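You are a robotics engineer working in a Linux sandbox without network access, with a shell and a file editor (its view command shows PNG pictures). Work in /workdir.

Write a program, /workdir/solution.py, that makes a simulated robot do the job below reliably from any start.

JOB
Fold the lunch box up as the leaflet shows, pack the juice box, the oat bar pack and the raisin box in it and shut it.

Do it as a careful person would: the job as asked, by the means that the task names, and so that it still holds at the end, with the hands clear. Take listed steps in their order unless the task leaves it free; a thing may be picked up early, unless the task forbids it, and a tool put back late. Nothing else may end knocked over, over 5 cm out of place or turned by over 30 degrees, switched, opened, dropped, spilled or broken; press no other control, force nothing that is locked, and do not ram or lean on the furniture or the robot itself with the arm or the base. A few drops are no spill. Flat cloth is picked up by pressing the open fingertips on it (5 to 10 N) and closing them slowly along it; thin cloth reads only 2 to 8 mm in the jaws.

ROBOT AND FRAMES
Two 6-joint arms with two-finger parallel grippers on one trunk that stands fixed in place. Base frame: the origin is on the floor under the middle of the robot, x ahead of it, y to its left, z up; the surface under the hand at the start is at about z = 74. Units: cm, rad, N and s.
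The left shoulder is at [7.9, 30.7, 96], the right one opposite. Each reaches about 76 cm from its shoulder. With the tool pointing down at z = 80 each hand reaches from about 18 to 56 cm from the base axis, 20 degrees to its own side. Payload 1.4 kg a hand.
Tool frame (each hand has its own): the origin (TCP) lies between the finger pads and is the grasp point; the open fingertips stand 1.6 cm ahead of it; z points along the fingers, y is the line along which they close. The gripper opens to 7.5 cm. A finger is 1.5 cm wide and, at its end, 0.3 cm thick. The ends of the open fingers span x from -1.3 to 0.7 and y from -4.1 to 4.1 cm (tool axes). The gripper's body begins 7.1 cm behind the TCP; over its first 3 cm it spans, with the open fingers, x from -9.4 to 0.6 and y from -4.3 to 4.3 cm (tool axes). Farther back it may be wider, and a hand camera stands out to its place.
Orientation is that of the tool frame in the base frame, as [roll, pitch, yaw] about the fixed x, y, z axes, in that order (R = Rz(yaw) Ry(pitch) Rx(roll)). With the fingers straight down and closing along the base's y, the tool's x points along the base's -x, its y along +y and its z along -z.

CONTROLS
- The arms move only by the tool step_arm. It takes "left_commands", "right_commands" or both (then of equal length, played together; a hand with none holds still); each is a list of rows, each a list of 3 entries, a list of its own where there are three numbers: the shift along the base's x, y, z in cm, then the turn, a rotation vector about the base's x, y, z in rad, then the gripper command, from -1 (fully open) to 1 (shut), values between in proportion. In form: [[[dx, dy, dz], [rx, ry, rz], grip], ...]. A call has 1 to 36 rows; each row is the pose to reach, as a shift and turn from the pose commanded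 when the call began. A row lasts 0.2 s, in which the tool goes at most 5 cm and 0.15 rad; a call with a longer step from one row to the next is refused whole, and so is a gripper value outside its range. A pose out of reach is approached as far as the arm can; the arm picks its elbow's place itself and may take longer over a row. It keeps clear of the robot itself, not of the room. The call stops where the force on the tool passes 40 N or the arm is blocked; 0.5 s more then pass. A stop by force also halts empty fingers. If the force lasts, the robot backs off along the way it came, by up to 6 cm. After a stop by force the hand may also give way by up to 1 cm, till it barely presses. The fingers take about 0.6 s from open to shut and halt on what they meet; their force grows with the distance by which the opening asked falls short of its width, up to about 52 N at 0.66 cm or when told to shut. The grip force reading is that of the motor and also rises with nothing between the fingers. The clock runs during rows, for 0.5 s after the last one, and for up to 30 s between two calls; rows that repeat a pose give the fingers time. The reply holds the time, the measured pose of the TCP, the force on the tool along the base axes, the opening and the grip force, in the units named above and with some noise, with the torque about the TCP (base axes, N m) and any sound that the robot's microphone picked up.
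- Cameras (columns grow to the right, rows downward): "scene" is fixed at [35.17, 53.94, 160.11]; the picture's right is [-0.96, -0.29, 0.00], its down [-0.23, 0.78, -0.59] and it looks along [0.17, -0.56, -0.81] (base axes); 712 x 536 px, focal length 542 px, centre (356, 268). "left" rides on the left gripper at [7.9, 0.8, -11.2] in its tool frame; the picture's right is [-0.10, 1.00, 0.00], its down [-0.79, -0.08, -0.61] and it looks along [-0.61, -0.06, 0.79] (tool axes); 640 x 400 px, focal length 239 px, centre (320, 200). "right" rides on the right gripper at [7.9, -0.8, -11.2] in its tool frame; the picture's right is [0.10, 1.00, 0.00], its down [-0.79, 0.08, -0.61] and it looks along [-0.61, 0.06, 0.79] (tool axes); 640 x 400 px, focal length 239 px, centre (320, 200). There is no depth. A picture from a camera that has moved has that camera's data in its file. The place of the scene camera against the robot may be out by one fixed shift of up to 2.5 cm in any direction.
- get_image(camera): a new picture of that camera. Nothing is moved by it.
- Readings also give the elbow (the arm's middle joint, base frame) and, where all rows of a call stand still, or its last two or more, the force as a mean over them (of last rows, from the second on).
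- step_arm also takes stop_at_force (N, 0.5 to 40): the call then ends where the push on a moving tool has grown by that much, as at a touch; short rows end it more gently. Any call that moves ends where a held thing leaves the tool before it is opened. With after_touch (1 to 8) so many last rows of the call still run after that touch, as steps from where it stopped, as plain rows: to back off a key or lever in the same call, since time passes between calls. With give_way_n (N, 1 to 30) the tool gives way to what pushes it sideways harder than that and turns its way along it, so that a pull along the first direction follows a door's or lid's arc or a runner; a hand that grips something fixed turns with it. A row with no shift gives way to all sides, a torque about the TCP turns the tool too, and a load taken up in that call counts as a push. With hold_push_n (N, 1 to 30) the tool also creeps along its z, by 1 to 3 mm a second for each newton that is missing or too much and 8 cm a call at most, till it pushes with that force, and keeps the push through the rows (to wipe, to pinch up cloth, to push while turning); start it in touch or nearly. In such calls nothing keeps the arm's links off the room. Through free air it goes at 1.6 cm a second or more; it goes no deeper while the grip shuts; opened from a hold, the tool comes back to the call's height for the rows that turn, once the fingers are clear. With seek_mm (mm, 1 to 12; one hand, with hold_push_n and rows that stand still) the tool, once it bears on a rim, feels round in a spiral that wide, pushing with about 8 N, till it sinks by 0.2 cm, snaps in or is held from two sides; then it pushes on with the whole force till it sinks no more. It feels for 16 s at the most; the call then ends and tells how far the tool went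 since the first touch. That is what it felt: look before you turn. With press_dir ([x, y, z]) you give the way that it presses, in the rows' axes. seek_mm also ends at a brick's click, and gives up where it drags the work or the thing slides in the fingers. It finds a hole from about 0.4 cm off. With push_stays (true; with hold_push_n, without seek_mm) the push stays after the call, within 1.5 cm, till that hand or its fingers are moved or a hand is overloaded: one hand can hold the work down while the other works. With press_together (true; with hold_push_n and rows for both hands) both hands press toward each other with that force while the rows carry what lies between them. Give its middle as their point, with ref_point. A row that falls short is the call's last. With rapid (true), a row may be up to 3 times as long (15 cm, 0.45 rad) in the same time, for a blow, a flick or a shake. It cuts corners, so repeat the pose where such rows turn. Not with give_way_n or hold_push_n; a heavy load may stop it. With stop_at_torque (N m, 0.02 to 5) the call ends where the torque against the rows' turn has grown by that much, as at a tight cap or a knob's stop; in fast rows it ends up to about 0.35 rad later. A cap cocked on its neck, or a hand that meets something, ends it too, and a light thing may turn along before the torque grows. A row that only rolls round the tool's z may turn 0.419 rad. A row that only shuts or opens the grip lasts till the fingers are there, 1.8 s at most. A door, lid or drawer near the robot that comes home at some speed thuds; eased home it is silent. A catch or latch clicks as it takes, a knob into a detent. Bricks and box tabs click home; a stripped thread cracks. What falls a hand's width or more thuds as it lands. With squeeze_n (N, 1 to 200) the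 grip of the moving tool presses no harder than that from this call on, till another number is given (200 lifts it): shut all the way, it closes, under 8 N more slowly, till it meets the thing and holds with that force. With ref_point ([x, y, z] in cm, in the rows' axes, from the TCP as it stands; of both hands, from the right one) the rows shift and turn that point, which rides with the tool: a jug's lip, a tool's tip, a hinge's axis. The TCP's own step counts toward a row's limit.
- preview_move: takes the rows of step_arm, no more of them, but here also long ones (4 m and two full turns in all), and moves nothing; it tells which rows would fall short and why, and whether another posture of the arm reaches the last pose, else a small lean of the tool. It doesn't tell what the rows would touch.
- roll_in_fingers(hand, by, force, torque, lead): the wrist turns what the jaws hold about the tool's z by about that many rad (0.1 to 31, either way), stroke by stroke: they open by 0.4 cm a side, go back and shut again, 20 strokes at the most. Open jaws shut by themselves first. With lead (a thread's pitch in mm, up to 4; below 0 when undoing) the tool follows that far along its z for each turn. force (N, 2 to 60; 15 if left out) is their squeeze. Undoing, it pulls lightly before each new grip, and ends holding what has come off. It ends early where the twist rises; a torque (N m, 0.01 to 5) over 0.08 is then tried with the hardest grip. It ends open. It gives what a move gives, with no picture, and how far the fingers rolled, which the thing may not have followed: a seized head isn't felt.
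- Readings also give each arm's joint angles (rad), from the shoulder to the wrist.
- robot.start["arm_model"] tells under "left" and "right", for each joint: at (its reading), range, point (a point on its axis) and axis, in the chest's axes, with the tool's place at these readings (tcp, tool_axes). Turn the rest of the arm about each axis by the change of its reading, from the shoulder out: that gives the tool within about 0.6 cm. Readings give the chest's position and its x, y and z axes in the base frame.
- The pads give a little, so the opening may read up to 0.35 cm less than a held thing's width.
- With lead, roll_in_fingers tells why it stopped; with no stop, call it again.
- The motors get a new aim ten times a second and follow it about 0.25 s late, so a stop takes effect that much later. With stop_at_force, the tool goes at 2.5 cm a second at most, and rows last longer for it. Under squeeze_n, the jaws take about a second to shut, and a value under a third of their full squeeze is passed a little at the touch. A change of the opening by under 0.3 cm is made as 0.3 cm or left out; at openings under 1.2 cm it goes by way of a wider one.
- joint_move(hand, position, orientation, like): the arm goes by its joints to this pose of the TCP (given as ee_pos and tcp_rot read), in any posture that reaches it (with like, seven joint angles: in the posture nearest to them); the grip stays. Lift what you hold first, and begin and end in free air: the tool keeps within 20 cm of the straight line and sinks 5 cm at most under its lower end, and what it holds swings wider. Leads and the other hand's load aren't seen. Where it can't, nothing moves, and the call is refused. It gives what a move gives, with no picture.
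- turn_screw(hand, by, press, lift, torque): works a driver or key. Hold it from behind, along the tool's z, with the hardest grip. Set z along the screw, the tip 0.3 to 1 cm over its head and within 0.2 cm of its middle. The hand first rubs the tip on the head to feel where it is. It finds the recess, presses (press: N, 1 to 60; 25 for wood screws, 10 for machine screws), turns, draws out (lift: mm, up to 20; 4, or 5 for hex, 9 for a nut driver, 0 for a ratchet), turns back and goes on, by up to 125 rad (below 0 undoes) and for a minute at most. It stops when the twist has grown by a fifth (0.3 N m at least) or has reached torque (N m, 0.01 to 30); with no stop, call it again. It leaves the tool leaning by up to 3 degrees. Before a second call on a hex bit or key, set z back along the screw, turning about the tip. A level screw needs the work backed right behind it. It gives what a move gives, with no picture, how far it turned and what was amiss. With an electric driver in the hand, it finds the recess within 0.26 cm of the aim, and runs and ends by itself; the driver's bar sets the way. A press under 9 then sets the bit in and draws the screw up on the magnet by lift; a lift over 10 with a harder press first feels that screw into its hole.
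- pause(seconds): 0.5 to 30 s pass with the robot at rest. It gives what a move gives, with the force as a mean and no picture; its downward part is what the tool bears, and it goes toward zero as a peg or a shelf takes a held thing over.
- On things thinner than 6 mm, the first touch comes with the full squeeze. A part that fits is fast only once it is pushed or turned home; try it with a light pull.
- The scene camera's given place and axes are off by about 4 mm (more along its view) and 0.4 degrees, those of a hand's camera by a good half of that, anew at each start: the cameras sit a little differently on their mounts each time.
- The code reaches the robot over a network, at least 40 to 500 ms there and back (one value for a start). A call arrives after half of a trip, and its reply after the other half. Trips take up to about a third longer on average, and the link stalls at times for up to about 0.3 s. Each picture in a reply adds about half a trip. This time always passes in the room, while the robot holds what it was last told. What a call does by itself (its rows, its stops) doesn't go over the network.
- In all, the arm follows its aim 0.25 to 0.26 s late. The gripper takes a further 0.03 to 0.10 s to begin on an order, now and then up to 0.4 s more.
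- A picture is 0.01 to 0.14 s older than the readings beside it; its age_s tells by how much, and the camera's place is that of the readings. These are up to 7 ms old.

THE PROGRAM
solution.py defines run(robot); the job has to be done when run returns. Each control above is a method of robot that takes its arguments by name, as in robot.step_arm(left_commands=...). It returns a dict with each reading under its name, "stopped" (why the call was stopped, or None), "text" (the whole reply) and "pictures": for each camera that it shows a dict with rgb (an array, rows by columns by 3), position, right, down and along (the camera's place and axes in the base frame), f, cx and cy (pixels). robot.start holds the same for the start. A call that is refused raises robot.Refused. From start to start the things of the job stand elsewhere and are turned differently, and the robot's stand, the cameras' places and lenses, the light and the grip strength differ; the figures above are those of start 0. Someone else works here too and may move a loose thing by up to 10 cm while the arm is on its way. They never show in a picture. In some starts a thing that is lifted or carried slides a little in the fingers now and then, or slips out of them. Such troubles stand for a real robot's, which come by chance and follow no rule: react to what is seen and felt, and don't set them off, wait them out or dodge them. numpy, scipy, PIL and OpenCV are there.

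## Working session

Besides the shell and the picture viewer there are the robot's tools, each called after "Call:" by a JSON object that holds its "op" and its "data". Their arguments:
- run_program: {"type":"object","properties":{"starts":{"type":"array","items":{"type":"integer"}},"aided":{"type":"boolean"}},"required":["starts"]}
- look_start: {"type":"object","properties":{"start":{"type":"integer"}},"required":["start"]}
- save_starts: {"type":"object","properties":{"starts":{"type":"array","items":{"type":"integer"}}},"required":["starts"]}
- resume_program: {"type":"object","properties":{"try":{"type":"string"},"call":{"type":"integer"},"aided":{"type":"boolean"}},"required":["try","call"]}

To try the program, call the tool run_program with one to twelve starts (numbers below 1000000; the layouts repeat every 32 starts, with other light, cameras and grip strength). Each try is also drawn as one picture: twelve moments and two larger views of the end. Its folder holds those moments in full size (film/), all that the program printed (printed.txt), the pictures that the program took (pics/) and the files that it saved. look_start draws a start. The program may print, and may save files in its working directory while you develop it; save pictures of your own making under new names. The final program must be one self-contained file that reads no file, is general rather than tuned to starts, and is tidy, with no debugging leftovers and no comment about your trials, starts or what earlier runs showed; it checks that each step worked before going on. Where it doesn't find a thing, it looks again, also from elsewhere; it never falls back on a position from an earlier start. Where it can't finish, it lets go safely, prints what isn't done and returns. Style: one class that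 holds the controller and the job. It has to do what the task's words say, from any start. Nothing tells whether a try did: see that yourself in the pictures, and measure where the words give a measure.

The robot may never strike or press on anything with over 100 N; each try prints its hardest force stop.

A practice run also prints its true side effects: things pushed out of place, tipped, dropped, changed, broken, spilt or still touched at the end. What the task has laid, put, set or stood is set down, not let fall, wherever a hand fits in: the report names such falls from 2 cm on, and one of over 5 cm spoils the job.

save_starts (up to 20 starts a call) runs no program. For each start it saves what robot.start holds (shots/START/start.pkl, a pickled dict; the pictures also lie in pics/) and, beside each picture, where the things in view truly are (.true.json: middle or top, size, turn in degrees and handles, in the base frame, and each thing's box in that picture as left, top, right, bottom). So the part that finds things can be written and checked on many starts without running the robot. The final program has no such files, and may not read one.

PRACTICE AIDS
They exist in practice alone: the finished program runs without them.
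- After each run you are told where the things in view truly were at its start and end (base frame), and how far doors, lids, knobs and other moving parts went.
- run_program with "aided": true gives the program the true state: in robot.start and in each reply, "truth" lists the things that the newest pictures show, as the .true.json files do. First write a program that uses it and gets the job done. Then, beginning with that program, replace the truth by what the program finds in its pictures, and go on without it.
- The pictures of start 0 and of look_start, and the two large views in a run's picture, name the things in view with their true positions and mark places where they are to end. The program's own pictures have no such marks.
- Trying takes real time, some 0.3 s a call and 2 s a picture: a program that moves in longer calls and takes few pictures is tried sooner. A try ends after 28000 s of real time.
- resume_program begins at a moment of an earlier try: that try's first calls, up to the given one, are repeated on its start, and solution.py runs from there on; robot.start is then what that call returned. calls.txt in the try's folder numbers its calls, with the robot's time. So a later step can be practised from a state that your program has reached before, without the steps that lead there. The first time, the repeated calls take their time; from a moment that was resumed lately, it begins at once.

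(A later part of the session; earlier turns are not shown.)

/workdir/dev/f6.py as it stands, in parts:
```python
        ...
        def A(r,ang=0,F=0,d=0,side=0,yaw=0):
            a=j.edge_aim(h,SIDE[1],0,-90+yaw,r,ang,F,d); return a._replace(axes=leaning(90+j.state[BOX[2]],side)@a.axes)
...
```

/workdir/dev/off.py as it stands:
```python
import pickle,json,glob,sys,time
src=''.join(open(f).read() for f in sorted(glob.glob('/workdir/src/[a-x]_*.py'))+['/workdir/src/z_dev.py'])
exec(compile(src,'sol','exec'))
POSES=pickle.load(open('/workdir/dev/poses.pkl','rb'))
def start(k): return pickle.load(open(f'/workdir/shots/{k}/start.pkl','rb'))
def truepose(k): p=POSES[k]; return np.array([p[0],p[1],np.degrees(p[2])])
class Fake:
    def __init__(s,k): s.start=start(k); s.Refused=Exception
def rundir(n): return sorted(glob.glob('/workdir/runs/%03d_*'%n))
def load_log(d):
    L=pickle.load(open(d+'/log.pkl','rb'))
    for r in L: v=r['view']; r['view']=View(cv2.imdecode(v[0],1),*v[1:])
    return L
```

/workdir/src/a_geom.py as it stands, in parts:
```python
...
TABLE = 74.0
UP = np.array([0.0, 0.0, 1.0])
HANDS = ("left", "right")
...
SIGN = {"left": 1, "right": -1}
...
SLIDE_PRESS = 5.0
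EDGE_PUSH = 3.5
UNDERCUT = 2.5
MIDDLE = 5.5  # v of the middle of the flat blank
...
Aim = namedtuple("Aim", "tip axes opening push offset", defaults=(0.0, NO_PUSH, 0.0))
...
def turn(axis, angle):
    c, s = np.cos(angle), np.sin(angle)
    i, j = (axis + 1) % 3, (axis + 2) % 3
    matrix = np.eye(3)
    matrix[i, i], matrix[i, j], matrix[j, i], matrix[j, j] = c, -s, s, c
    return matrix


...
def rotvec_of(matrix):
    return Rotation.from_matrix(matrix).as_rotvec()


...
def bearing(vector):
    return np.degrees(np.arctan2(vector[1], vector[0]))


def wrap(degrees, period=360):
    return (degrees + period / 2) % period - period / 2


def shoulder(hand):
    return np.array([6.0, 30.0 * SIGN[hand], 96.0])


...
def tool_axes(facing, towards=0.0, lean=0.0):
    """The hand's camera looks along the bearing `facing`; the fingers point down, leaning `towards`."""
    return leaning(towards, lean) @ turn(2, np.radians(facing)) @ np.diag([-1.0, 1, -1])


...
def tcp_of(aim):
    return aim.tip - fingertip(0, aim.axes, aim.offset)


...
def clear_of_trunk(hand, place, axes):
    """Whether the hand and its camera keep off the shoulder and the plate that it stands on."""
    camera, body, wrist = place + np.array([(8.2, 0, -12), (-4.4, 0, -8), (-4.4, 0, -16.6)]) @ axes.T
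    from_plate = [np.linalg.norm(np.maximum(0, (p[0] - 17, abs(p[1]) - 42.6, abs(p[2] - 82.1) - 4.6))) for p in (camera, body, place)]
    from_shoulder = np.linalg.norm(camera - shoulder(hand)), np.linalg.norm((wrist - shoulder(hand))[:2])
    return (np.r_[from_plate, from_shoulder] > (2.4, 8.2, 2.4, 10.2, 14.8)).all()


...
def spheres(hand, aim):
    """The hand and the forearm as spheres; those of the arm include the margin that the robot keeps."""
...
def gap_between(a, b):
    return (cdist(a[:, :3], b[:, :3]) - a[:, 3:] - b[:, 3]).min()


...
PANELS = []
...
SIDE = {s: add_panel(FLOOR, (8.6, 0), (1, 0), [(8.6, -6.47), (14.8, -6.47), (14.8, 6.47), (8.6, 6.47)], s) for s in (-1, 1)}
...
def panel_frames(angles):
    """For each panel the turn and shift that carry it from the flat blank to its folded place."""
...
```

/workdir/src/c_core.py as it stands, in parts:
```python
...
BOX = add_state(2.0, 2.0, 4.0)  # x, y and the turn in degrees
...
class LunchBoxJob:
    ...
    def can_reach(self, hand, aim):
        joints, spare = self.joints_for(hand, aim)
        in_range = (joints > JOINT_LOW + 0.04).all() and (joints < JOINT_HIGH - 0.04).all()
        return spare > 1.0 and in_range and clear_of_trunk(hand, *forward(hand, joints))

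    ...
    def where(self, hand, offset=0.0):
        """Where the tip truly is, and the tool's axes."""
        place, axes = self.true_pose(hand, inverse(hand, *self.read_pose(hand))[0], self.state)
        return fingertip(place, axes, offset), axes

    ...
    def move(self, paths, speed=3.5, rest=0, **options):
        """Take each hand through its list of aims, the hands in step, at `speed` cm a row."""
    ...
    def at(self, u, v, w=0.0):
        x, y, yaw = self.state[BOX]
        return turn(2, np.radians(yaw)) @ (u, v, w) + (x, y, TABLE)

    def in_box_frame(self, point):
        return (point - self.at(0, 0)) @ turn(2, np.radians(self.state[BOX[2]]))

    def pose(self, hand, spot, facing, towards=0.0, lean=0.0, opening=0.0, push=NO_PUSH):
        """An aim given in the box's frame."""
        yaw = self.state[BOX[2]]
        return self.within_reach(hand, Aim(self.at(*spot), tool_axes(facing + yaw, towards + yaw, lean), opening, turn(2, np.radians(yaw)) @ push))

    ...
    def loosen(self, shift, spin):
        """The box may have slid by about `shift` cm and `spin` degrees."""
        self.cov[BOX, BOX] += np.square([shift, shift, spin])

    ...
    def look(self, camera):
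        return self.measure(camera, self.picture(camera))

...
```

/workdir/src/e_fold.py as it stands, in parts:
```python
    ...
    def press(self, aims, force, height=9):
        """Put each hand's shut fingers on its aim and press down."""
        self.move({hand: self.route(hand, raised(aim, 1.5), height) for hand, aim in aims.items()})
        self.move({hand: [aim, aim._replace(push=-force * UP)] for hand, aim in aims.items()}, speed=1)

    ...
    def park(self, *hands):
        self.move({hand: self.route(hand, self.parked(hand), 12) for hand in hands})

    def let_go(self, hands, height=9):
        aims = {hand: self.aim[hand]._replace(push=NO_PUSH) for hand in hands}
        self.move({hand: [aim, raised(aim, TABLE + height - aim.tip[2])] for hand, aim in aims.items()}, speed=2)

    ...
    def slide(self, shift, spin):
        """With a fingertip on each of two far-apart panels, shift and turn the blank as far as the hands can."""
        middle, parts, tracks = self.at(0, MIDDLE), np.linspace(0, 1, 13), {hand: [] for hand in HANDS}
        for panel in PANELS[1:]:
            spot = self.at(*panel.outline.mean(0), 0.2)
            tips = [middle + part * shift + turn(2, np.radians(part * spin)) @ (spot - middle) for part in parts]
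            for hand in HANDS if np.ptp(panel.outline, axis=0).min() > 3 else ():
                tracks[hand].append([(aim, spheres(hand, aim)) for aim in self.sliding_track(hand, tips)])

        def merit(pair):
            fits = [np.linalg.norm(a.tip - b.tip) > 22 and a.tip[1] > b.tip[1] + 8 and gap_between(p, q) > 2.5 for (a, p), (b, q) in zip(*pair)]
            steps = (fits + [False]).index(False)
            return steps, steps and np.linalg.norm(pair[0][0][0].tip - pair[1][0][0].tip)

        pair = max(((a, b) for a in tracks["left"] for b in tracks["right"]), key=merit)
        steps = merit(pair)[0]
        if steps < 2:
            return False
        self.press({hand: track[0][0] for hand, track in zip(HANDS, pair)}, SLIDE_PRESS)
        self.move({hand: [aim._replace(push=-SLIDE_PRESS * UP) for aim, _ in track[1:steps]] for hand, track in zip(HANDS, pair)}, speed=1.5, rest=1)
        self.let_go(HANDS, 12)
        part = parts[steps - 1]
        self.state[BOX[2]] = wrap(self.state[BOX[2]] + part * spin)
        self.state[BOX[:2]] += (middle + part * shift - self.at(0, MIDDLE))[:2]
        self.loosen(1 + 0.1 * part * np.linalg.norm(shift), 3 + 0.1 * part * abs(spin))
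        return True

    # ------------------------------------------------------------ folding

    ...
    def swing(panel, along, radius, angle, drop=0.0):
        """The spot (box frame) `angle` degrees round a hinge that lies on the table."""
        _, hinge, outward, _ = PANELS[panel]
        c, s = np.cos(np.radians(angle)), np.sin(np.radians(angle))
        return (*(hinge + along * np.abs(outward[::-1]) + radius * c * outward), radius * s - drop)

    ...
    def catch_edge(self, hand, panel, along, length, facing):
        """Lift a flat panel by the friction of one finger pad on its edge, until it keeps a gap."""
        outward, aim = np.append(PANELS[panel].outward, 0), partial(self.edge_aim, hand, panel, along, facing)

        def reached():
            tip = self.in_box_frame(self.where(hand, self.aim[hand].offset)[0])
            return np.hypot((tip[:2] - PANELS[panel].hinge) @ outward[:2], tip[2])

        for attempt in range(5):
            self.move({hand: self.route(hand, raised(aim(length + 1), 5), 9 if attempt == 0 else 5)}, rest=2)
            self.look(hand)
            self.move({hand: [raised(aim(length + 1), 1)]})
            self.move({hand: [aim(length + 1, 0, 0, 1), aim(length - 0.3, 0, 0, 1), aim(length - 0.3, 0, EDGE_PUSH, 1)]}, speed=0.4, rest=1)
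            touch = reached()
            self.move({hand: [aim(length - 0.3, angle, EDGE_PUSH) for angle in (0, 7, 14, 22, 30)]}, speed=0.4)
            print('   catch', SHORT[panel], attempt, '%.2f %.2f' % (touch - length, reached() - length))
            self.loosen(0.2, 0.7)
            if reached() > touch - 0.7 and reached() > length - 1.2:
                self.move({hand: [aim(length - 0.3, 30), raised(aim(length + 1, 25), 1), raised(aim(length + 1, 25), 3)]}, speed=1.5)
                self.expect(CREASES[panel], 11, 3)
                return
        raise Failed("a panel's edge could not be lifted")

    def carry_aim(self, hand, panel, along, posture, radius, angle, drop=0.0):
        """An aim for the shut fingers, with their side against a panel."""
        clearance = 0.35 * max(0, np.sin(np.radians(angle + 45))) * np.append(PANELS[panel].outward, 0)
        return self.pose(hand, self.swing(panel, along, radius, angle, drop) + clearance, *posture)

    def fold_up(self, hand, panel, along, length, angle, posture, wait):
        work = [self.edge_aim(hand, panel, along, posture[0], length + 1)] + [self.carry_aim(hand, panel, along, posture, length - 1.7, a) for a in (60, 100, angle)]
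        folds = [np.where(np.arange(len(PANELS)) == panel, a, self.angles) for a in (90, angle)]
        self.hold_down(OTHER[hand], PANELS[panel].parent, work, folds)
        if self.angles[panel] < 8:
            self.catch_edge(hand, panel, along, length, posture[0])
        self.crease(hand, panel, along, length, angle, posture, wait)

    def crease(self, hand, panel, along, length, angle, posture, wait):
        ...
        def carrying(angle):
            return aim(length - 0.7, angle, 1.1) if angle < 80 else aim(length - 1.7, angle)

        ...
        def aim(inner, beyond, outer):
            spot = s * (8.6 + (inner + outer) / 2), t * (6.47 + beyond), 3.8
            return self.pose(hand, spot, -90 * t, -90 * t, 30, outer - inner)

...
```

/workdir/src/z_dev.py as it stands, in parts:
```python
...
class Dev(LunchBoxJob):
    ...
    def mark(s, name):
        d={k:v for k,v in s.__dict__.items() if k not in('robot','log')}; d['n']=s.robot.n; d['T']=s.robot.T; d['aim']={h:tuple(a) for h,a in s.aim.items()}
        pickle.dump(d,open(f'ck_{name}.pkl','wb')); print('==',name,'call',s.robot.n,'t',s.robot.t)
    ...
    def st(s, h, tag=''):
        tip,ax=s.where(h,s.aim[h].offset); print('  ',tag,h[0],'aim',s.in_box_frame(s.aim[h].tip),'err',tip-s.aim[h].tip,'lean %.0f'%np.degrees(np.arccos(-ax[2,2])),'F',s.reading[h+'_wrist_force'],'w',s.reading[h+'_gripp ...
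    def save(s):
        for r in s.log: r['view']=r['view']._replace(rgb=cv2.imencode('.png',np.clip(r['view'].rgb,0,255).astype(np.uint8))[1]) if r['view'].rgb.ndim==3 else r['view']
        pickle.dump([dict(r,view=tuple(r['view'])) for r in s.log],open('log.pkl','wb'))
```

Call:
{"op": "resume_program", "data": {"try": "025_start22", "call": 32, "aided": true}}

```text
start 22: the program crashed; ended at 361 s after 141 calls; force stops 1, the hardest at 40 N; side effects: none; picture: runs/026_start22/film.png
truly, at the start (base frame, cm): lunch box middle [38.9, 14.1, 74.1], turned 13.0 degrees; juice box middle [52.2, -18.5, 75.5], turned -35.0 degrees; lunch box inside top [38.9, 14.2, 74.2], turned 13.0 degrees; oat bar pack middle [36.4, -24.3, 74.9], turned -127.0 degrees; raisin box middle [22.9, -16.9, 75.0], turned 37.0 degrees; lunch box left side middle [27.5, 11.4, 74.1], turned to -0.0 degrees (shut 90.0, open 0.0); lunch box left front ear middle [29.6, 2.3, 74.1], turned to -0.0 degrees (shut 90.0, open 0.0); lunch box left back ear middle [25.4, 20.6, 74.1], turned to 0.0 degrees (shut 90.0, open 0.0); lunch box front wall middle [41.1, 4.5, 74.1], turned to -0.0 degrees (shut 90.0, open 0.0); lunch box back wall middle [36.7, 23.6, 74.1], turned to -0.0 degrees (shut 90.0, open 0.0); lunch box wall top middle [41.9, 1.2, 74.1], turned to -0.0 degrees (shut 90.0, open 0.0); lunch box inner wall middle [42.6, -2.0, 74.1], turned to -0.0 degrees (shut 90.0, open 0.0); lunch box right side middle [50.3, 16.7, 74.1], turned to -0.0 degrees (shut 90.0, open 0.0); lunch box left lid wing middle [24.2, 30.8, 74.1], turned to 0.0 degrees (shut 90.0, open 0.0); lunch box lid middle [34.6, 32.8, 74.1], turned to 0.0 degrees (shut 90.0, open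 0.0); lunch box right front ear middle [52.4, 7.5, 74.1], turned to -0.0 degrees (shut 90.0, open 0.0)
truly, at the end (base frame, cm): lunch box middle [36.7, 15.7, 74.1], turned 6.0 degrees; juice box middle [52.2, -18.5, 75.5], turned -35.0 degrees; lunch box inside top [36.7, 15.9, 74.2], turned 6.0 degrees; raisin box middle [22.9, -16.9, 75.0], turned 37.0 degrees; lunch box right side middle [48.3, 17.0, 74.1], turned to 0.2 degrees (shut 90.0, open 0.0); lunch box left side middle [25.0, 14.4, 74.1], turned to 0.2 degrees (shut 90.0, open 0.0); lunch box right front ear middle [49.3, 7.7, 74.1], turned to 0.0 degrees (shut 90.0, open 0.0); lunch box right back ear middle [47.2, 26.4, 74.1], turned to 0.1 degrees (shut 90.0, open 0.0); lunch box front wall middle [37.8, 6.0, 74.1], turned to 0.0 degrees (shut 90.0, open 0.0); lunch box left front ear middle [26.1, 5.1, 74.1], turned to 0.0 degrees (shut 90.0, open 0.0); lunch box back wall middle [35.6, 25.5, 74.1], turned to -0.0 degrees (shut 90.0, open 0.0); lunch box left back ear middle [24.0, 23.8, 74.1], turned to 0.1 degrees (shut 90.0, open 0.0); lunch box wall top middle [38.1, 2.7, 74.1], turned to -0.1 degrees (shut 90.0, open 0.0); lunch box inner wall middle [38.5, -0.6, 74.1], turned to 0.0 degrees (shut 90.0, open 0.0); lunch box lid middle [34.5, 34.9, 74.1], turned to 0.0 degrees (shut 90.0, open 0.0); lunch box left lid wing middle [24.0, 34.1, 74.1], turned to 0.0 degrees (shut 90.0, open 0.0)
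truly, parts that move: lunch box left side turns from 90 (shut) to 0 (open) degrees: -0 at the start, -0 to 0.2 on the way, 0.2 at the end; lunch box left front ear turns from 90 (shut) to 0 (open) degrees: -0 at the start, -0 to -0 on the way, 0 at the end; lunch box left back ear turns from 90 (shut) to 0 (open) degrees: 0 at the start, 0 to 0.1 on the way, 0.1 at the end; lunch box front wall turns from 90 (shut) to 0 (open) degrees: -0 at the start, -0 to -0 on the way, 0 at the end; lunch box back wall turns from 90 (shut) to 0 (open) degrees: -0 at the start, -0 to 0.1 on the way, -0 at the end; lunch box wall top turns from 90 (shut) to 0 (open) degrees: -0 at the start, -0.1 to -0 on the way, -0.1 at the end; lunch box inner wall turns from 90 (shut) to 0 (open) degrees: -0 at the start, -0 to 0.1 on the way, 0 at the end; lunch box right side turns from 90 (shut) to 0 (open) degrees: -0 at the start, -0 to 7.3 on the way, 0.2 at the end
== pin call 35 t 85.7
  -1   0   0 | -0.53  0.14 . -1.33 | -0.90  0.01 . -2.11 | -0.51  0.11 . -2.02 | -1.27 -0.05 . -2.74 | -1.68 -0.05 . -3.40
   1   0   0 | -0.38 -0.05 . -1.36 | -0.46 -0.12 . -2.20 | -0.48 -0.16 Y -0.52 | -0.50 -0.12 . -2.64 | -0.58 -0.15 . -3.45
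 2.5   0   0 | -0.34 -0.10 . -0.99 | -0.39 -0.14 Y -0.49 | -0.48 -0.21 Y -0.50 | -0.54 -0.20 Y -0.56 | -0.59 -0.24 Y -0.63
   4   0   0 | -0.31 -0.17 . -1.45 | -0.30 -0.14 Y -0.51 | -0.33 -0.18 Y -0.52 | -0.54 -0.17 Y -0.57 | -0.60 -0.18 Y -0.63
   7   0   0 | -0.05 -0.12 . -1.17 | -0.48 -0.13 Y -0.50 | -0.17 -0.15 Y -0.50 | -0.55 -0.15 Y -0.54 | -0.63 -0.18 Y -0.62
 1.5   5   0 | -0.29 -0.05 Y -0.46 | -0.49 -0.09 Y -0.53 | -0.51 -0.16 Y -0.47 | -0.55 -0.13 Y -0.60 | -0.61 -0.16 Y -0.64
 1.5  -5   0 | -0.38 -0.07 . -1.13 | -0.53 -0.08 . -1.59 | -0.44 -0.17 Y -0.55 | -0.58 -0.16 Y -0.61 | -0.65 -0.18 . -3.14
 1.5   5  10 | -0.50  0.06 . -1.26 | -0.51  0.07 . -2.06 | -0.52 -0.05 . -2.03 | -0.95  0.06 . -3.06 | -1.83  0.05 . -4.07
 1.5   5 -10 | -0.20 -0.07 . -1.00 | -0.38 -0.15 Y -0.45 | -0.43 -0.16 Y -0.45 | -0.47 -0.16 Y -0.53 | -0.56 -0.21 Y -0.59
   ! 173 {'stopped': 'stopped in row 7 (right hand): the force on the tool passed its limit at 40 N (the readings are from after the stop) (forearm on the other arm); the commanded pose is now the measured one
Traceback (most recent call last):
  File "solution.py", line 944, in run
    j.move({h:[raised(A(7.2,**k),1),A(7.2,0,0,d,**k),A(5.9,0,0,d,**k),A(5.9,0,F,d,**k)]},speed=.4,rest=1); a=R()
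    ~~~~~~^^^^^^^^^^^^^^^^^^^^^^^^^^^^^^^^^^^^^^^^^^^^^^^^^^^^^^^^^^^^^^^^^^^^^^^^^^^^^^^^^^^^^^^^^^^^^^^
  File "solution.py", line 518, in move
    raise Failed("a move was cut short")
<run_path>.Failed: a move was cut short
```

```bash
cd /workdir; sed -i 's/^UNDERCUT = 2.5/UNDERCUT = 6.0/' src/a_geom.py; python3 - <<'E'
p='src/e_fold.py'; s=open(p).read()
s=s.replace('''        self.let_go(HANDS, 12)
        part =''','''        self.st('left'); self.st('right')
        self.let_go(HANDS, 12)
        part =''')
s=s.replace("aim(length + 1, 0, 0, 1), aim(length - 0.3, 0, 0, 1), aim(length - 0.3, 0, EDGE_PUSH, 1)","aim(length + 1, 0, 0, 1.5), aim(length - 0.3, 0, 0, 1.5), aim(length - 0.3, 0, EDGE_PUSH, 1.5)")
open(p,'w').write(s)
E
cat > dev/f4.py <<'E'
def run(robot):
    j=Dev(robot,'/workdir/runs/025_start22/ck_pos.pkl'); j.use_truth=True; j.edge=19
    try:
        for place,yaw in (((37,23),0),):
            shift=np.append(place,TABLE)-j.at(0,MIDDLE); spin=wrap(yaw-j.state[BOX[2]]); t=time.time()
            ok=j.slide(shift,spin); print('slide',shift,round(spin),ok,j.state[BOX],[j.in_box_frame(j.aim[h].tip)[:2] for h in HANDS],round(time.time()-t))
            for h in HANDS: j.look(h)
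        j.mark('pos')
        j.fold_up('left',SIDE[1],1,6.2,137,(-90,0,0),3)
        j.mark('far')
        j.fold_up('left',SIDE[-1],1,6.2,137,(-90,0,0),3)
        j.mark('near')
    finally: j.save()
E
./mk f4
```

```text
(no output)
```

Call:
{"op": "resume_program", "data": {"try": "025_start22", "call": 32, "aided": true}}

```text
start 22: the program crashed; ended at 155 s after 34 calls; force stops 0; side effects: lunch box is still touched; picture: runs/027_start22/film.png
truly, at the start (base frame, cm): lunch box middle [38.9, 14.1, 74.1], turned 13.0 degrees; juice box middle [52.2, -18.5, 75.5], turned -35.0 degrees; lunch box inside top [38.9, 14.2, 74.2], turned 13.0 degrees; oat bar pack middle [36.4, -24.3, 74.9], turned -127.0 degrees; raisin box middle [22.9, -16.9, 75.0], turned 37.0 degrees; lunch box left side middle [27.5, 11.4, 74.1], turned to -0.0 degrees (shut 90.0, open 0.0); lunch box left front ear middle [29.6, 2.3, 74.1], turned to -0.0 degrees (shut 90.0, open 0.0); lunch box left back ear middle [25.4, 20.6, 74.1], turned to 0.0 degrees (shut 90.0, open 0.0); lunch box front wall middle [41.1, 4.5, 74.1], turned to -0.0 degrees (shut 90.0, open 0.0); lunch box back wall middle [36.7, 23.6, 74.1], turned to -0.0 degrees (shut 90.0, open 0.0); lunch box wall top middle [41.9, 1.2, 74.1], turned to -0.0 degrees (shut 90.0, open 0.0); lunch box inner wall middle [42.6, -2.0, 74.1], turned to -0.0 degrees (shut 90.0, open 0.0); lunch box right side middle [50.3, 16.7, 74.1], turned to -0.0 degrees (shut 90.0, open 0.0); lunch box left lid wing middle [24.2, 30.8, 74.1], turned to 0.0 degrees (shut 90.0, open 0.0); lunch box lid middle [34.6, 32.8, 74.1], turned to 0.0 degrees (shut 90.0, open 0.0); lunch box right front ear middle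 [52.4, 7.5, 74.1], turned to -0.0 degrees (shut 90.0, open 0.0)
truly, at the end (base frame, cm): lunch box middle [37.2, 16.3, 74.1], turned 5.0 degrees; juice box middle [52.2, -18.5, 75.5], turned -35.0 degrees; lunch box inside top [37.2, 16.4, 74.2], turned 5.0 degrees; raisin box middle [22.9, -16.9, 75.0], turned 37.0 degrees; lunch box left side middle [25.5, 15.4, 74.1], turned to 0.1 degrees (shut 90.0, open 0.0); lunch box right side middle [48.8, 17.2, 74.1], turned to -0.0 degrees (shut 90.0, open 0.0); lunch box right back ear middle [48.1, 26.6, 74.1], turned to 0.0 degrees (shut 90.0, open 0.0); lunch box left front ear middle [26.3, 6.0, 74.1], turned to 0.0 degrees (shut 90.0, open 0.0); lunch box left back ear middle [24.8, 24.8, 74.1], turned to 0.1 degrees (shut 90.0, open 0.0); lunch box back wall middle [36.4, 26.1, 74.1], turned to 0.1 degrees (shut 90.0, open 0.0); lunch box front wall middle [37.9, 6.5, 74.1], turned to 0.1 degrees (shut 90.0, open 0.0); lunch box right front ear middle [49.5, 7.8, 74.1], turned to 0.0 degrees (shut 90.0, open 0.0); lunch box wall top middle [38.2, 3.2, 74.1], turned to -0.0 degrees (shut 90.0, open 0.0); lunch box inner wall middle [38.5, -0.1, 74.1], turned to 0.1 degrees (shut 90.0, open 0.0); lunch box right lid wing middle [46.2, 36.7, 74.1], turned to 0.0 degrees (shut 90.0, open 0.0); lunch box lid middle [35.7, 35.5, 74.1], turned to -0.1 degrees (shut 90.0, open 0.0)
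truly, parts that move: lunch box left side turns from 90 (shut) to 0 (open) degrees: -0 at the start, -0 to 0.1 on the way, 0.1 at the end; lunch box left front ear turns from 90 (shut) to 0 (open) degrees: -0 at the start, -0 to -0 on the way, 0 at the end; lunch box left back ear turns from 90 (shut) to 0 (open) degrees: 0 at the start, 0 to 0.1 on the way, 0.1 at the end; lunch box front wall turns from 90 (shut) to 0 (open) degrees: -0 at the start, -0.1 to 0.1 on the way, 0.1 at the end; lunch box back wall turns from 90 (shut) to 0 (open) degrees: -0 at the start, -0 to 0.1 on the way, 0.1 at the end; lunch box wall top turns from 90 (shut) to 0 (open) degrees: -0 at the start, -0.1 to -0 on the way, -0 at the end; lunch box inner wall turns from 90 (shut) to 0 (open) degrees: -0 at the start, -0 to 0.2 on the way, 0.1 at the end; lunch box right side turns from 90 (shut) to 0 (open) degrees: -0 at the start, -0 to -0 on the way, -0 at the end
    l aim [ 3.64 29.82  0.2 ] err [-3.56 -1.82 -0.11] lean 7 F [-4.0, -4.1, 13.2] w 0.0
    r aim [ -1.23 -14.77   0.2 ] err [ 1.08 -1.54 -0.09] lean 15 F [2.0, -3.1, 7.5] w 0.0
slide [0.98 1.67 0.  ] -6 True [37.  17.5  0. ] [array([ 0. , 28.4]), array([ -0.  , -16.45])] 15
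 look 37 l 128/133 box [37.1 16.5  4.4] (37.2 16.3 4.0 t0) 
 look 38 r 157/177 box [37.1 16.4  4.4] (37.2 16.3 4.0 t0) 
== pos call 38 t 86.4
   pin (array([-6.4,  0. ,  0.2]), np.float64(4.23), 66, 32, 32)
 look 43 l 127/174 box [37.2 16.4  4.4] (37.2 16.3 4.0 t0) 
   catch S+ 0 -0.50 -3.48
 look 48 l 122/162 box [37.2 16.5  4.7] (37.2 16.3 4.0 t0) 
   catch S+ 1 -0.54 -3.51
 look 53 l 122/159 box [37.2 16.5  4.7] (37.2 16.3 4.0 t0) 
   catch S+ 2 -0.46 -3.57
 look 58 l 125/159 box [37.2 16.5  4.7] (37.2 16.3 4.0 t0) 
   catch S+ 3 -0.53 -3.49
 look 63 l 121/158 box [37.2 16.6  4.7] (37.2 16.3 4.0 t0) 
   catch S+ 4 -0.51 -3.42
Traceback (most recent call last):
  File "solution.py", line 938, in run
    j.fold_up('left',SIDE[1],1,6.2,137,(-90,0,0),3)
    ~~~~~~~~~^^^^^^^^^^^^^^^^^^^^^^^^^^^^^^^^^^^^^^
  File "solution.py", line 836, in fold_up
    self.catch_edge(hand, panel, along, length, posture[0])
    ~~~~~~~~~~~~~~~^^^^^^^^^^^^^^^^^^^^^^^^^^^^^^^^^^^^^^^^
  File "solution.py", line 824, in catch_edge
    raise Failed("a panel's edge could not be lifted")
<run_path>.Failed: a panel's edge could not be lifted
```

```bash
cd /workdir; python3 - <<'E'
p='src/e_fold.py'; s=open(p).read()
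old=s[s.index('        self.press({hand: track[0][0]'):s.index('    # ------------------------------------------------------------ folding')]
new='''        paths = {hand: [aim for aim, _ in track[:steps]] for hand, track in zip(HANDS, pair)}
        self.press({hand: path[0] for hand, path in paths.items()}, SLIDE_PRESS)
        before = np.array([self.where(hand)[0] for hand in HANDS])
        self.drag(paths)
        after = np.array([self.where(hand)[0] for hand in HANDS])
        self.st('left'); self.st('right')
        self.let_go(HANDS, 12)
        turned = wrap(bearing(after[0] - after[1]) - bearing(before[0] - before[1]))
        self.state[BOX[:2]] = (after.mean(0) + turn(2, np.radians(turned)) @ (self.at(0, 0) - before.mean(0)))[:2]
        self.state[BOX[2]] = wrap(self.state[BOX[2]] + turned)
        self.loosen(1.5, 3 + 0.1 * abs(turned))
        return True

    def drag(self, paths):
        """Draw pressing fingertips along their paths, and pull harder where they trail at the end."""
        pulls = {}
        for hand, path in paths.items():
            ways = np.diff([aim.tip for aim in path], axis=0)
            pulls[hand] = [aim._replace(push=SLIDE_PRESS * (0.45 * way / (np.linalg.norm(way) + 0.03) - UP)) for aim, way in zip(path[1:], ways)]
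        self.move(pulls, speed=1.5, rest=1)
        self.st('left'); self.st('right')
        trails = {hand: (self.aim[hand].tip - self.where(hand)[0]) * (1, 1, 0) for hand in paths}
        self.move({hand: [self.aim[hand]._replace(push=self.aim[hand].push + 1.2 * trail)] for hand, trail in trails.items()}, speed=0.4, rest=1)

'''
s=s.replace(old,new)
s=s.replace("aim(length - 0.3, 0, EDGE_PUSH, 1.5)]","aim(length - 0.3, 0, force, 1.5)]").replace("aim(length - 0.3, angle, EDGE_PUSH) for angle in (0, 7, 14, 22, 30)]","aim(length - 0.3, angle, force, -min(angle / 7, 1.5)) for angle in (0, 7, 14, 22, 30)]")
s=s.replace("for attempt in range(5):","for attempt, force in enumerate((5, 6.5, 8, 10)):")
s=s.replace("SHORT[panel], attempt,","SHORT[panel], force,")
open(p,'w').write(s)
E
./mk f4
```

```text
(no output)
```

Call:
{"op": "resume_program", "data": {"try": "025_start22", "call": 32, "aided": true}}

```text
start 22: the program crashed; ended at 146 s after 27 calls; force stops 0; side effects: lunch box is still touched; picture: runs/028_start22/film.png
truly, at the start (base frame, cm): lunch box middle [38.9, 14.1, 74.1], turned 13.0 degrees; juice box middle [52.2, -18.5, 75.5], turned -35.0 degrees; lunch box inside top [38.9, 14.2, 74.2], turned 13.0 degrees; oat bar pack middle [36.4, -24.3, 74.9], turned -127.0 degrees; raisin box middle [22.9, -16.9, 75.0], turned 37.0 degrees; lunch box left side middle [27.5, 11.4, 74.1], turned to -0.0 degrees (shut 90.0, open 0.0); lunch box left front ear middle [29.6, 2.3, 74.1], turned to -0.0 degrees (shut 90.0, open 0.0); lunch box left back ear middle [25.4, 20.6, 74.1], turned to 0.0 degrees (shut 90.0, open 0.0); lunch box front wall middle [41.1, 4.5, 74.1], turned to -0.0 degrees (shut 90.0, open 0.0);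 lunch box back wall middle [36.7, 23.6, 74.1], turned to -0.0 degrees (shut 90.0, open 0.0); lunch box wall top middle [41.9, 1.2, 74.1], turned to -0.0 degrees (shut 90.0, open 0.0); lunch box inner wall middle [42.6, -2.0, 74.1], turned to -0.0 degrees (shut 90.0, open 0.0); lunch box right side middle [50.3, 16.7, 74.1], turned to -0.0 degrees (shut 90.0, open 0.0); lunch box left lid wing middle [24.2, 30.8, 74.1], turned to 0.0 degrees (shut 90.0, open 0.0); lunch box lid middle [34.6, 32.8, 74.1], turned to 0.0 degrees (shut 90.0, open 0.0); lunch box right front ear middle [52.4, 7.5, 74.1], turned to -0.0 degrees (shut 90.0, open 0.0)
truly, at the end (base frame, cm): lunch box middle [37.1, 17.2, 74.1], turned 1.0 degrees; juice box middle [52.2, -18.5, 75.5], turned -35.0 degrees; lunch box inside top [37.1, 17.3, 74.2], turned 1.0 degrees; oat bar pack middle [36.4, -24.3, 74.9], turned -127.0 degrees; raisin box middle [22.9, -16.9, 75.0], turned 37.0 degrees; lunch box left side middle [25.4, 16.9, 74.1], turned to 0.1 degrees (shut 90.0, open 0.0); lunch box right side middle [46.9, 17.4, 77.0], turned to 67.4 degrees (shut 90.0, open 0.0); lunch box front wall middle [37.3, 7.4, 74.1], turned to 0.1 degrees (shut 90.0, open 0.0); lunch box back wall middle [36.9, 27.0, 74.1], turned to 0.0 degrees (shut 90.0, open 0.0); lunch box left front ear middle [25.7, 7.5, 74.1], turned to 0.0 degrees (shut 90.0, open 0.0); lunch box left back ear middle [25.3, 26.4, 74.1], turned to 0.1 degrees (shut 90.0, open 0.0); lunch box right back ear middle [46.7, 26.8, 76.9], turned to 0.0 degrees (shut 90.0, open 0.0); lunch box wall top middle [37.4, 4.0, 74.1], turned to -0.0 degrees (shut 90.0, open 0.0); lunch box right front ear middle [47.1, 8.0, 76.9], turned to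 -0.0 degrees (shut 90.0, open 0.0); lunch box inner wall middle [37.5, 0.7, 74.1], turned to 0.0 degrees (shut 90.0, open 0.0); lunch box lid middle [36.7, 36.5, 74.1], turned to -0.0 degrees (shut 90.0, open 0.0)
truly, parts that move: lunch box left side turns from 90 (shut) to 0 (open) degrees: -0 at the start, -0 to 0.1 on the way, 0.1 at the end; lunch box left front ear turns from 90 (shut) to 0 (open) degrees: -0 at the start, -0 to -0 on the way, 0 at the end; lunch box left back ear turns from 90 (shut) to 0 (open) degrees: 0 at the start, 0 to 0.1 on the way, 0.1 at the end; lunch box front wall turns from 90 (shut) to 0 (open) degrees: -0 at the start, -0.1 to 0.1 on the way, 0.1 at the end; lunch box back wall turns from 90 (shut) to 0 (open) degrees: -0 at the start, -0 to 0.1 on the way, 0 at the end; lunch box wall top turns from 90 (shut) to 0 (open) degrees: -0 at the start, -0.1 to -0 on the way, -0 at the end; lunch box inner wall turns from 90 (shut) to 0 (open) degrees: -0 at the start, -0 to 0.2 on the way, 0 at the end; lunch box right side turns from 90 (shut) to 0 (open) degrees: -0 at the start, -0 to 119.3 on the way, 67.4 at the end
    l aim [ 3.64 29.82  0.2 ] err [-1.05 -0.34  0.01] lean 13 F [-3.2, -2.4, 7.6] w 0.0
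    r aim [ -1.23 -14.77   0.2 ] err [ 0.   -0.16 -0.07] lean 15 F [0.4, -2.0, 4.3] w 0.0
    l aim [ 3.64 29.82  0.2 ] err [1.42 0.63 0.41] lean 18 F [-1.5, 0.1, 1.2] w 0.0
    r aim [ -1.23 -14.77   0.2 ] err [-0.14  0.09 -0.09] lean 15 F [0.9, -1.3, 3.9] w 0.0
slide [0.98 1.67 0.  ] -6 True [37.62 18.02 -1.96] [array([-1.57, 27.85]), array([ -0.04, -16.99])] 18
 look 38 l 134/138 box [37.2 17.4  1.3] (37.2 17.2 1.0 t0) 
 look 39 r 169/200 box [37.1 17.4  1.1] (37.2 17.2 1.0 t0) 
== pos call 39 t 88.2
   pin (array([-3.2,  0. ,  0.2]), np.float64(4.23), 107, 29, 32)
 look 44 l 130/167 box [37.2 17.3  1.1] (37.2 17.2 1.0 t0) 
   catch S+ 5 -0.53 -4.00
 look 49 l 124/158 box [37.2 17.4  1.4] (37.2 17.2 1.0 t0) 
   catch S+ 6.5 -0.64 -0.62
    l aim [5.31 1.   3.07] err [1.22 0.08 0.39] lean 3 F [2.4, -0.8, 0.7] w 0.0
 peek 57 held (37.1 17.2 1.0 t0) S+=119
 look 59 l 133/183 box [37.2 17.4  1.5] (37.1 17.2 1.0 t0) S+=67
== far call 59 t 146.0
Traceback (most recent call last):
  File "solution.py", line 954, in run
    j.fold_up('left',SIDE[-1],1,6.2,137,(-90,0,0),3)
    ~~~~~~~~~^^^^^^^^^^^^^^^^^^^^^^^^^^^^^^^^^^^^^^^
  File "solution.py", line 846, in fold_up
    work = [self.edge_aim(hand, panel, along, posture[0], length + 1)] + [self.carry_aim(hand, panel, along, posture, length - 1.7, a) for a in (60, 100, angle)]
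            ~~~~~~~~~~~~~^^^^^^^^^^^^^^^^^^^^^^^^^^^^^^^^^^^^^^^^^^^^
  File "solution.py", line 815, in edge_aim
    return self.within_reach(hand, aim._replace(offset=np.sign(aim.axes[:, 1] @ axes @ outward) * OPEN / 2))
           ~~~~~~~~~~~~~~~~~^^^^^^^^^^^^^^^^^^^^^^^^^^^^^^^^^^^^^^^^^^^^^^^^^^^^^^^^^^^^^^^^^^^^^^^^^^^^^^^^
  File "solution.py", line 567, in within_reach
    raise Failed(f"the {hand} hand cannot reach {aim.tip.round(1)}")
<run_path>.Failed: the left hand cannot reach [21.4 18.  73.9]
```

```bash
cd /workdir; python3 - <<'E'
p='src/e_fold.py'; s=open(p).read()
old=s[s.index("        self.st('left'); self.st('right')\n        trails"):s.index('    # ------------------------------------------------------------ folding')]
s=s.replace(old,'\n')
s=s.replace("        self.st('left'); self.st('right')\n","")
s=s.replace("enumerate((5, 6.5, 8, 10))","enumerate((7, 8.5, 10, 8))")
s=s.replace('''        for panel in PANELS[1:]:
            spot =''','''        for panel, axes in zip(PANELS, panel_frames(self.angles)[0]):
            spot =''').replace("if np.ptp(panel.outline, axis=0).min() > 3 else ()","if np.ptp(panel.outline, axis=0).min() > 3 and axes[2, 2] > 0.99 else ()")
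s=s.replace('''    def carry_aim(self, hand, panel, along, posture, radius, angle, drop=0.0):
        """An aim for the shut fingers, with their side against a panel."""
        clearance = 0.35 * max(0, np.sin(np.radians(angle + 45))) * np.append(PANELS[panel].outward, 0)
        return self.pose(hand, self.swing(panel, along, radius, angle, drop) + clearance, *posture)
''','''    def carry_aim(self, hand, panel, along, posture, radius, angle, drop=0.0, force=0.0):
        """An aim for the shut fingers, with their side against a panel."""
        outward, a = np.append(PANELS[panel].outward, 0), np.radians(angle)
        spot = self.swing(panel, along, radius, angle, drop) + 0.35 * max(0, np.sin(a + np.pi / 4)) * outward
        return self.pose(hand, spot, *posture, push=force * (np.cos(a) * UP - np.sin(a) * outward))
''')
s=s.replace("return aim(length - 0.7, angle, 1.1) if angle < 80 else aim(length - 1.7, angle)","return aim(length - 0.7, angle, 1.1, 1.5) if angle < 80 else aim(length - 1.7, angle, 0, 2.2)")
open(p,'w').write(s)
p='src/a_geom.py'; s=open(p).read()
s=s.replace("(2.4, 8.2, 2.4, 10.2, 14.8)","(2.4, 7.7, 2.4, 10.2, 14.8)")
open(p,'w').write(s)
E
cat > dev/f4.py <<'E'
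def run(robot):
    j=Dev(robot,'/workdir/runs/028_start22/ck_far.pkl'); j.use_truth=True; j.edge=19
    try:
        j.fold_up('left',SIDE[1],1,6.2,152,(-90,0,0),2)
        j.let_go(['right'])
        for place,yaw in (((39,23),0),):
            shift=np.append(place,TABLE)-j.at(0,MIDDLE); spin=wrap(yaw-j.state[BOX[2]]); t=time.time()
            j.park(*HANDS); ok=j.slide(shift,spin); print('slide',shift,round(spin),ok,j.state[BOX],[j.in_box_frame(j.aim[h].tip)[:2] for h in HANDS],round(time.time()-t))
            for h in HANDS: j.look(h)
        j.mark('far')
        j.fold_up('left',SIDE[-1],1,6.2,152,(-90,0,0),2)
        j.mark('near')
    finally: j.save()
E
./mk f4
```

```text
(no output)
```

Call:
{"op": "resume_program", "data": {"try": "028_start22", "call": 59, "aided": true}}

```text
start 22: the program crashed; ended at 178 s after 10 calls; force stops 0; side effects: none; picture: runs/029_start22/film.png
truly, at the start (base frame, cm): lunch box middle [38.9, 14.1, 74.1], turned 13.0 degrees; juice box middle [52.2, -18.5, 75.5], turned -35.0 degrees; lunch box inside top [38.9, 14.2, 74.2], turned 13.0 degrees; oat bar pack middle [36.4, -24.3, 74.9], turned -127.0 degrees; raisin box middle [22.9, -16.9, 75.0], turned 37.0 degrees; lunch box left side middle [27.5, 11.4, 74.1], turned to -0.0 degrees (shut 90.0, open 0.0); lunch box left front ear middle [29.6, 2.3, 74.1], turned to -0.0 degrees (shut 90.0, open 0.0); lunch box left back ear middle [25.4, 20.6, 74.1], turned to 0.0 degrees (shut 90.0, open 0.0); lunch box front wall middle [41.1, 4.5, 74.1], turned to -0.0 degrees (shut 90.0, open 0.0); lunch box back wall middle [36.7, 23.6, 74.1], turned to -0.0 degrees (shut 90.0, open 0.0); lunch box wall top middle [41.9, 1.2, 74.1],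 turned to -0.0 degrees (shut 90.0, open 0.0); lunch box inner wall middle [42.6, -2.0, 74.1], turned to -0.0 degrees (shut 90.0, open 0.0); lunch box right side middle [50.3, 16.7, 74.1], turned to -0.0 degrees (shut 90.0, open 0.0); lunch box left lid wing middle [24.2, 30.8, 74.1], turned to 0.0 degrees (shut 90.0, open 0.0); lunch box lid middle [34.6, 32.8, 74.1], turned to 0.0 degrees (shut 90.0, open 0.0); lunch box right front ear middle [52.4, 7.5, 74.1], turned to -0.0 degrees (shut 90.0, open 0.0)
truly, at the end (base frame, cm): lunch box middle [37.2, 17.2, 74.1], turned 1.0 degrees; juice box middle [52.2, -18.5, 75.5], turned -35.0 degrees; lunch box inside top [37.2, 17.4, 74.2], turned 1.0 degrees; oat bar pack middle [36.4, -24.3, 74.9], turned -127.0 degrees; raisin box middle [22.9, -16.9, 75.0], turned 37.0 degrees; lunch box left side middle [25.5, 17.0, 74.1], turned to 0.1 degrees (shut 90.0, open 0.0); lunch box right side middle [46.3, 17.4, 77.2], turned to 81.1 degrees (shut 90.0, open 0.0); lunch box left front ear middle [25.7, 7.6, 74.1], turned to 0.0 degrees (shut 90.0, open 0.0); lunch box right back ear middle [46.1, 26.8, 77.1], turned to -0.7 degrees (shut 90.0, open 0.0); lunch box front wall middle [37.4, 7.4, 74.1], turned to 0.0 degrees (shut 90.0, open 0.0); lunch box left back ear middle [25.3, 26.4, 74.1], turned to 0.1 degrees (shut 90.0, open 0.0); lunch box right front ear middle [46.5, 8.0, 77.1], turned to -0.7 degrees (shut 90.0, open 0.0); lunch box wall top middle [37.5, 4.1, 74.1], turned to -0.0 degrees (shut 90.0, open 0.0); lunch box back wall middle [37.0, 27.1, 74.1], turned to 0.0 degrees (shut 90.0, open 0.0); lunch box inner wall middle [37.5, 0.8, 74.1], turned to 0.0 degrees (shut 90.0, open 0.0); leaflet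 middle [72.2, 16.8, 87.3], turned -100.0 degrees
truly, parts that move: lunch box left side turns from 90 (shut) to 0 (open) degrees: -0 at the start, -0 to 0.1 on the way, 0.1 at the end; lunch box left front ear turns from 90 (shut) to 0 (open) degrees: -0 at the start, -0 to -0 on the way, 0 at the end; lunch box left back ear turns from 90 (shut) to 0 (open) degrees: 0 at the start, 0 to 0.1 on the way, 0.1 at the end; lunch box front wall turns from 90 (shut) to 0 (open) degrees: -0 at the start, -0.1 to 0.1 on the way, 0 at the end; lunch box back wall turns from 90 (shut) to 0 (open) degrees: -0 at the start, -0 to 0.1 on the way, 0 at the end; lunch box wall top turns from 90 (shut) to 0 (open) degrees: -0 at the start, -0.1 to -0 on the way, -0 at the end; lunch box inner wall turns from 90 (shut) to 0 (open) degrees: -0 at the start, -0 to 0.2 on the way, 0 at the end; lunch box right side turns from 90 (shut) to 0 (open) degrees: -0 at the start, -0 to 143 on the way, 81.1 at the end
   pin (array([-6.4, -0. ,  0.2]), np.float64(4.23), 109, 32, 32)
    l aim [4.63 1.   2.11] err [0.28 0.08 0.53] lean 1 F [2.3, 0.7, 4.1] w 0.0
 peek 65 held (37.2 17.2 1.0 t0) S+=143 Ef+=-10 Eb+=-10
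 look 67 l 143/148 box [37.4 17.4  1.4] (37.2 17.2 1.0 t0) S+=80
   ! 69 {'right ': 'row 2 (row 2: the arm would meet the other arm; short by 1.9 cm and 0.0 rad)'}
Traceback (most recent call last):
  File "solution.py", line 948, in run
    j.park(*HANDS); ok=j.slide(shift,spin); print('slide',shift,round(spin),ok,j.state[BOX],[j.in_box_frame(j.aim[h].tip)[:2] for h in HANDS],round(time.time()-t))
    ~~~~~~^^^^^^^^
  File "solution.py", line 739, in park
    self.move({hand: self.route(hand, self.parked(hand), 12) for hand in hands})
    ~~~~~~~~~^^^^^^^^^^^^^^^^^^^^^^^^^^^^^^^^^^^^^^^^^^^^^^^^^^^^^^^^^^^^^^^^^^^
  File "solution.py", line 518, in move
    raise Failed("a move was cut short")
<run_path>.Failed: a move was cut short
```

```bash
cd /workdir; cat > dev/f5.py <<'E'
def run(robot):
    j=Dev(robot); out=[]; rng=np.random.default_rng(0)
    while len(out)<300:
        c=np.array([rng.uniform(30,46),rng.uniform(-5,25),TABLE]); A={}
        for h in HANDS:
            tip=c+(rng.uniform(-9,9),SIGN[h]*rng.uniform(-3,6),rng.choice([0,3,9])); o=bearing(tip-shoulder(h))
            A[h]=Aim(tip,tool_axes(o+rng.uniform(-110,110),o+rng.uniform(-60,60),rng.choice([0,15,32])))
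        path={h:[A[h]._replace(tip=A[h].tip+(0,SIGN[h]*d,0)) for d in np.arange(12,-3,-.5)] for h in HANDS}
        ok=[all(j.can_reach(h,path[h][k]) for h in HANDS) for k in range(30)]
        if sum(ok)<20: continue
        path={h:[a for a,o in zip(p,ok) if o] for h,p in path.items()}
        rows={h+'_commands':[[(tcp_of(a)-j.sent[h][0]).tolist(),rotvec_of(a.axes@j.sent[h][1].T).tolist(),1.] for a in p] for h,p in path.items()}
        try: r=robot.preview_move(**rows)
        except robot.Refused as e: continue
        out.append(({h:[tuple(a) for a in p] for h,p in path.items()},r['text']))
    pickle.dump(out,open('prev.pkl','wb'))
E
./mk f5
```

```text
(no output)
```

Call:
{"op": "run_program", "data": {"starts": [22]}}

```text
start 22: the program ran to its end; ended at 85 s after 300 calls; force stops 0; side effects: none; picture: runs/030_start22/film.png
truly, at the start (base frame, cm): lunch box middle [38.9, 14.1, 74.1], turned 13.0 degrees; juice box middle [52.2, -18.5, 75.5], turned -35.0 degrees; lunch box inside top [38.9, 14.2, 74.2], turned 13.0 degrees; oat bar pack middle [36.4, -24.3, 74.9], turned -127.0 degrees; raisin box middle [22.9, -16.9, 75.0], turned 37.0 degrees; lunch box left side middle [27.5, 11.4, 74.1], turned to -0.0 degrees (shut 90.0, open 0.0); lunch box left front ear middle [29.6, 2.3, 74.1], turned to -0.0 degrees (shut 90.0, open 0.0); lunch box left back ear middle [25.4, 20.6, 74.1], turned to 0.0 degrees (shut 90.0, open 0.0); lunch box front wall middle [41.1, 4.5, 74.1], turned to -0.0 degrees (shut 90.0, open 0.0); lunch box back wall middle [36.7, 23.6, 74.1], turned to -0.0 degrees (shut 90.0, open 0.0); lunch box wall top middle [41.9, 1.2, 74.1], turned to -0.0 degrees (shut 90.0, open 0.0); lunch box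 inner wall middle [42.6, -2.0, 74.1], turned to -0.0 degrees (shut 90.0, open 0.0); lunch box right side middle [50.3, 16.7, 74.1], turned to -0.0 degrees (shut 90.0, open 0.0); lunch box left lid wing middle [24.2, 30.8, 74.1], turned to 0.0 degrees (shut 90.0, open 0.0); lunch box lid middle [34.6, 32.8, 74.1], turned to 0.0 degrees (shut 90.0, open 0.0); lunch box right front ear middle [52.4, 7.5, 74.1], turned to -0.0 degrees (shut 90.0, open 0.0)
truly, at the end (base frame, cm): lunch box middle [38.9, 14.1, 74.1], turned 13.0 degrees; juice box middle [52.2, -18.5, 75.5], turned -35.0 degrees; lunch box inside top [38.9, 14.2, 74.2], turned 13.0 degrees; oat bar pack middle [36.4, -24.3, 74.9], turned -127.0 degrees; raisin box middle [22.9, -16.9, 75.0], turned 37.0 degrees; lunch box left side middle [27.5, 11.4, 74.1], turned to -0.0 degrees (shut 90.0, open 0.0); lunch box left front ear middle [29.6, 2.3, 74.1], turned to -0.0 degrees (shut 90.0, open 0.0); lunch box left back ear middle [25.4, 20.6, 74.1], turned to 0.0 degrees (shut 90.0, open 0.0); lunch box front wall middle [41.1, 4.5, 74.1], turned to -0.0 degrees (shut 90.0, open 0.0); lunch box back wall middle [36.7, 23.6, 74.1], turned to -0.0 degrees (shut 90.0, open 0.0); lunch box wall top middle [41.9, 1.2, 74.1], turned to -0.0 degrees (shut 90.0, open 0.0); lunch box inner wall middle [42.6, -2.0, 74.1], turned to -0.0 degrees (shut 90.0, open 0.0); lunch box right side middle [50.3, 16.7, 74.1], turned to -0.0 degrees (shut 90.0, open 0.0); lunch box left lid wing middle [24.2, 30.8, 74.1], turned to 0.0 degrees (shut 90.0, open 0.0); lunch box lid middle [34.6, 32.8, 74.1], turned to 0.0 degrees (shut 90.0, open 0.0); lunch box right front ear middle [52.4, 7.5, 74.1], turned to -0.0 degrees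 (shut 90.0, open 0.0)
truly, parts that move: lunch box left side turns from 90 (shut) to 0 (open) degrees: -0 at the start, -0 to -0 on the way, -0 at the end; lunch box left front ear turns from 90 (shut) to 0 (open) degrees: -0 at the start, -0 to -0 on the way, -0 at the end; lunch box left back ear turns from 90 (shut) to 0 (open) degrees: 0 at the start, 0 to 0 on the way, 0 at the end; lunch box front wall turns from 90 (shut) to 0 (open) degrees: -0 at the start, -0 to -0 on the way, -0 at the end; lunch box back wall turns from 90 (shut) to 0 (open) degrees: -0 at the start, -0 to -0 on the way, -0 at the end; lunch box wall top turns from 90 (shut) to 0 (open) degrees: -0 at the start, -0 to -0 on the way, -0 at the end; lunch box inner wall turns from 90 (shut) to 0 (open) degrees: -0 at the start, -0 to -0 on the way, -0 at the end; lunch box right side turns from 90 (shut) to 0 (open) degrees: -0 at the start, -0 to -0 on the way, -0 at the end
```

```bash
cd /workdir/dev; cat > arms.py <<'E'
from off import *
import re
D=pickle.load(open('/workdir/runs/030_start22/prev.pkl','rb')); B=[]; 
for P,t in D:
    m=re.findall(r"row (\d+): the arm would meet the other arm",t)
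    if m and min(map(int,m))>1:
        k=min(map(int,m))-1; B.append({h:Aim(*P[h][k]) for h in HANDS})
print(len(D),len(B))
S=[[spheres(h,b[h]) for h in HANDS] for b in B]
n=len(S[0][0]); groups={'palm':np.arange(9),'wrist':[9,10],'stick':[11,12,13],'cam':[14],'fing':np.arange(15,n-10),'motor':np.arange(n-10,n-7),'fore':np.arange(n-7,n)}
G=np.array([[[gap_between(a[i],b[k]) for k in groups.values()] for i in groups.values()] for a,b in S]); G=np.minimum(G,G.transpose(0,2,1))
print(list(groups)); print('least gap at the boundary'); print(np.percentile(G,2,axis=0).round(1))
g=G.min((1,2)); print(np.percentile(g,[0,5,25,50,75,90,95,100]))
names=list(groups)
for k in np.argsort(-g)[:12]: i,j=np.unravel_index(G[k].argmin(),G[k].shape); print(g[k].round(1),names[i],names[j],end=' | ')
E
python3 arms.py
```

```text
300 83
['palm', 'wrist', 'stick', 'cam', 'fing', 'motor', 'fore']
least gap at the boundary
[[-2.  -0.3 -1.6 -0.5 -1.7 -1.3  2.2]
 [-0.3  2.9 -1.8 -1.7 -0.1 -0.4  3.7]
 [-1.6 -1.8  0.3  0.5 -0.8 -2.2  2.2]
 [-0.5 -1.7  0.5  1.8 -1.4 -2.7  1.8]
 [-1.7 -0.1 -0.8 -1.4 -1.4 -0.2  4.3]
 [-1.3 -0.4 -2.2 -2.7 -0.2 -2.7 -1.5]
 [ 2.2  3.7  2.2  1.8  4.3 -1.5 -3.1]]
[-5.66 -2.84 -2.05 -1.39 -0.56 -0.01  0.45  2.66]
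2.7 palm motor | 2.6 palm motor | 1.2 fing motor | 0.9 cam motor | 0.5 motor motor | 0.2 palm motor | 0.0 motor fore | 0.0 palm motor | 0.0 palm motor | -0.0 palm motor | -0.1 motor motor | -0.1 motor motor | 
```

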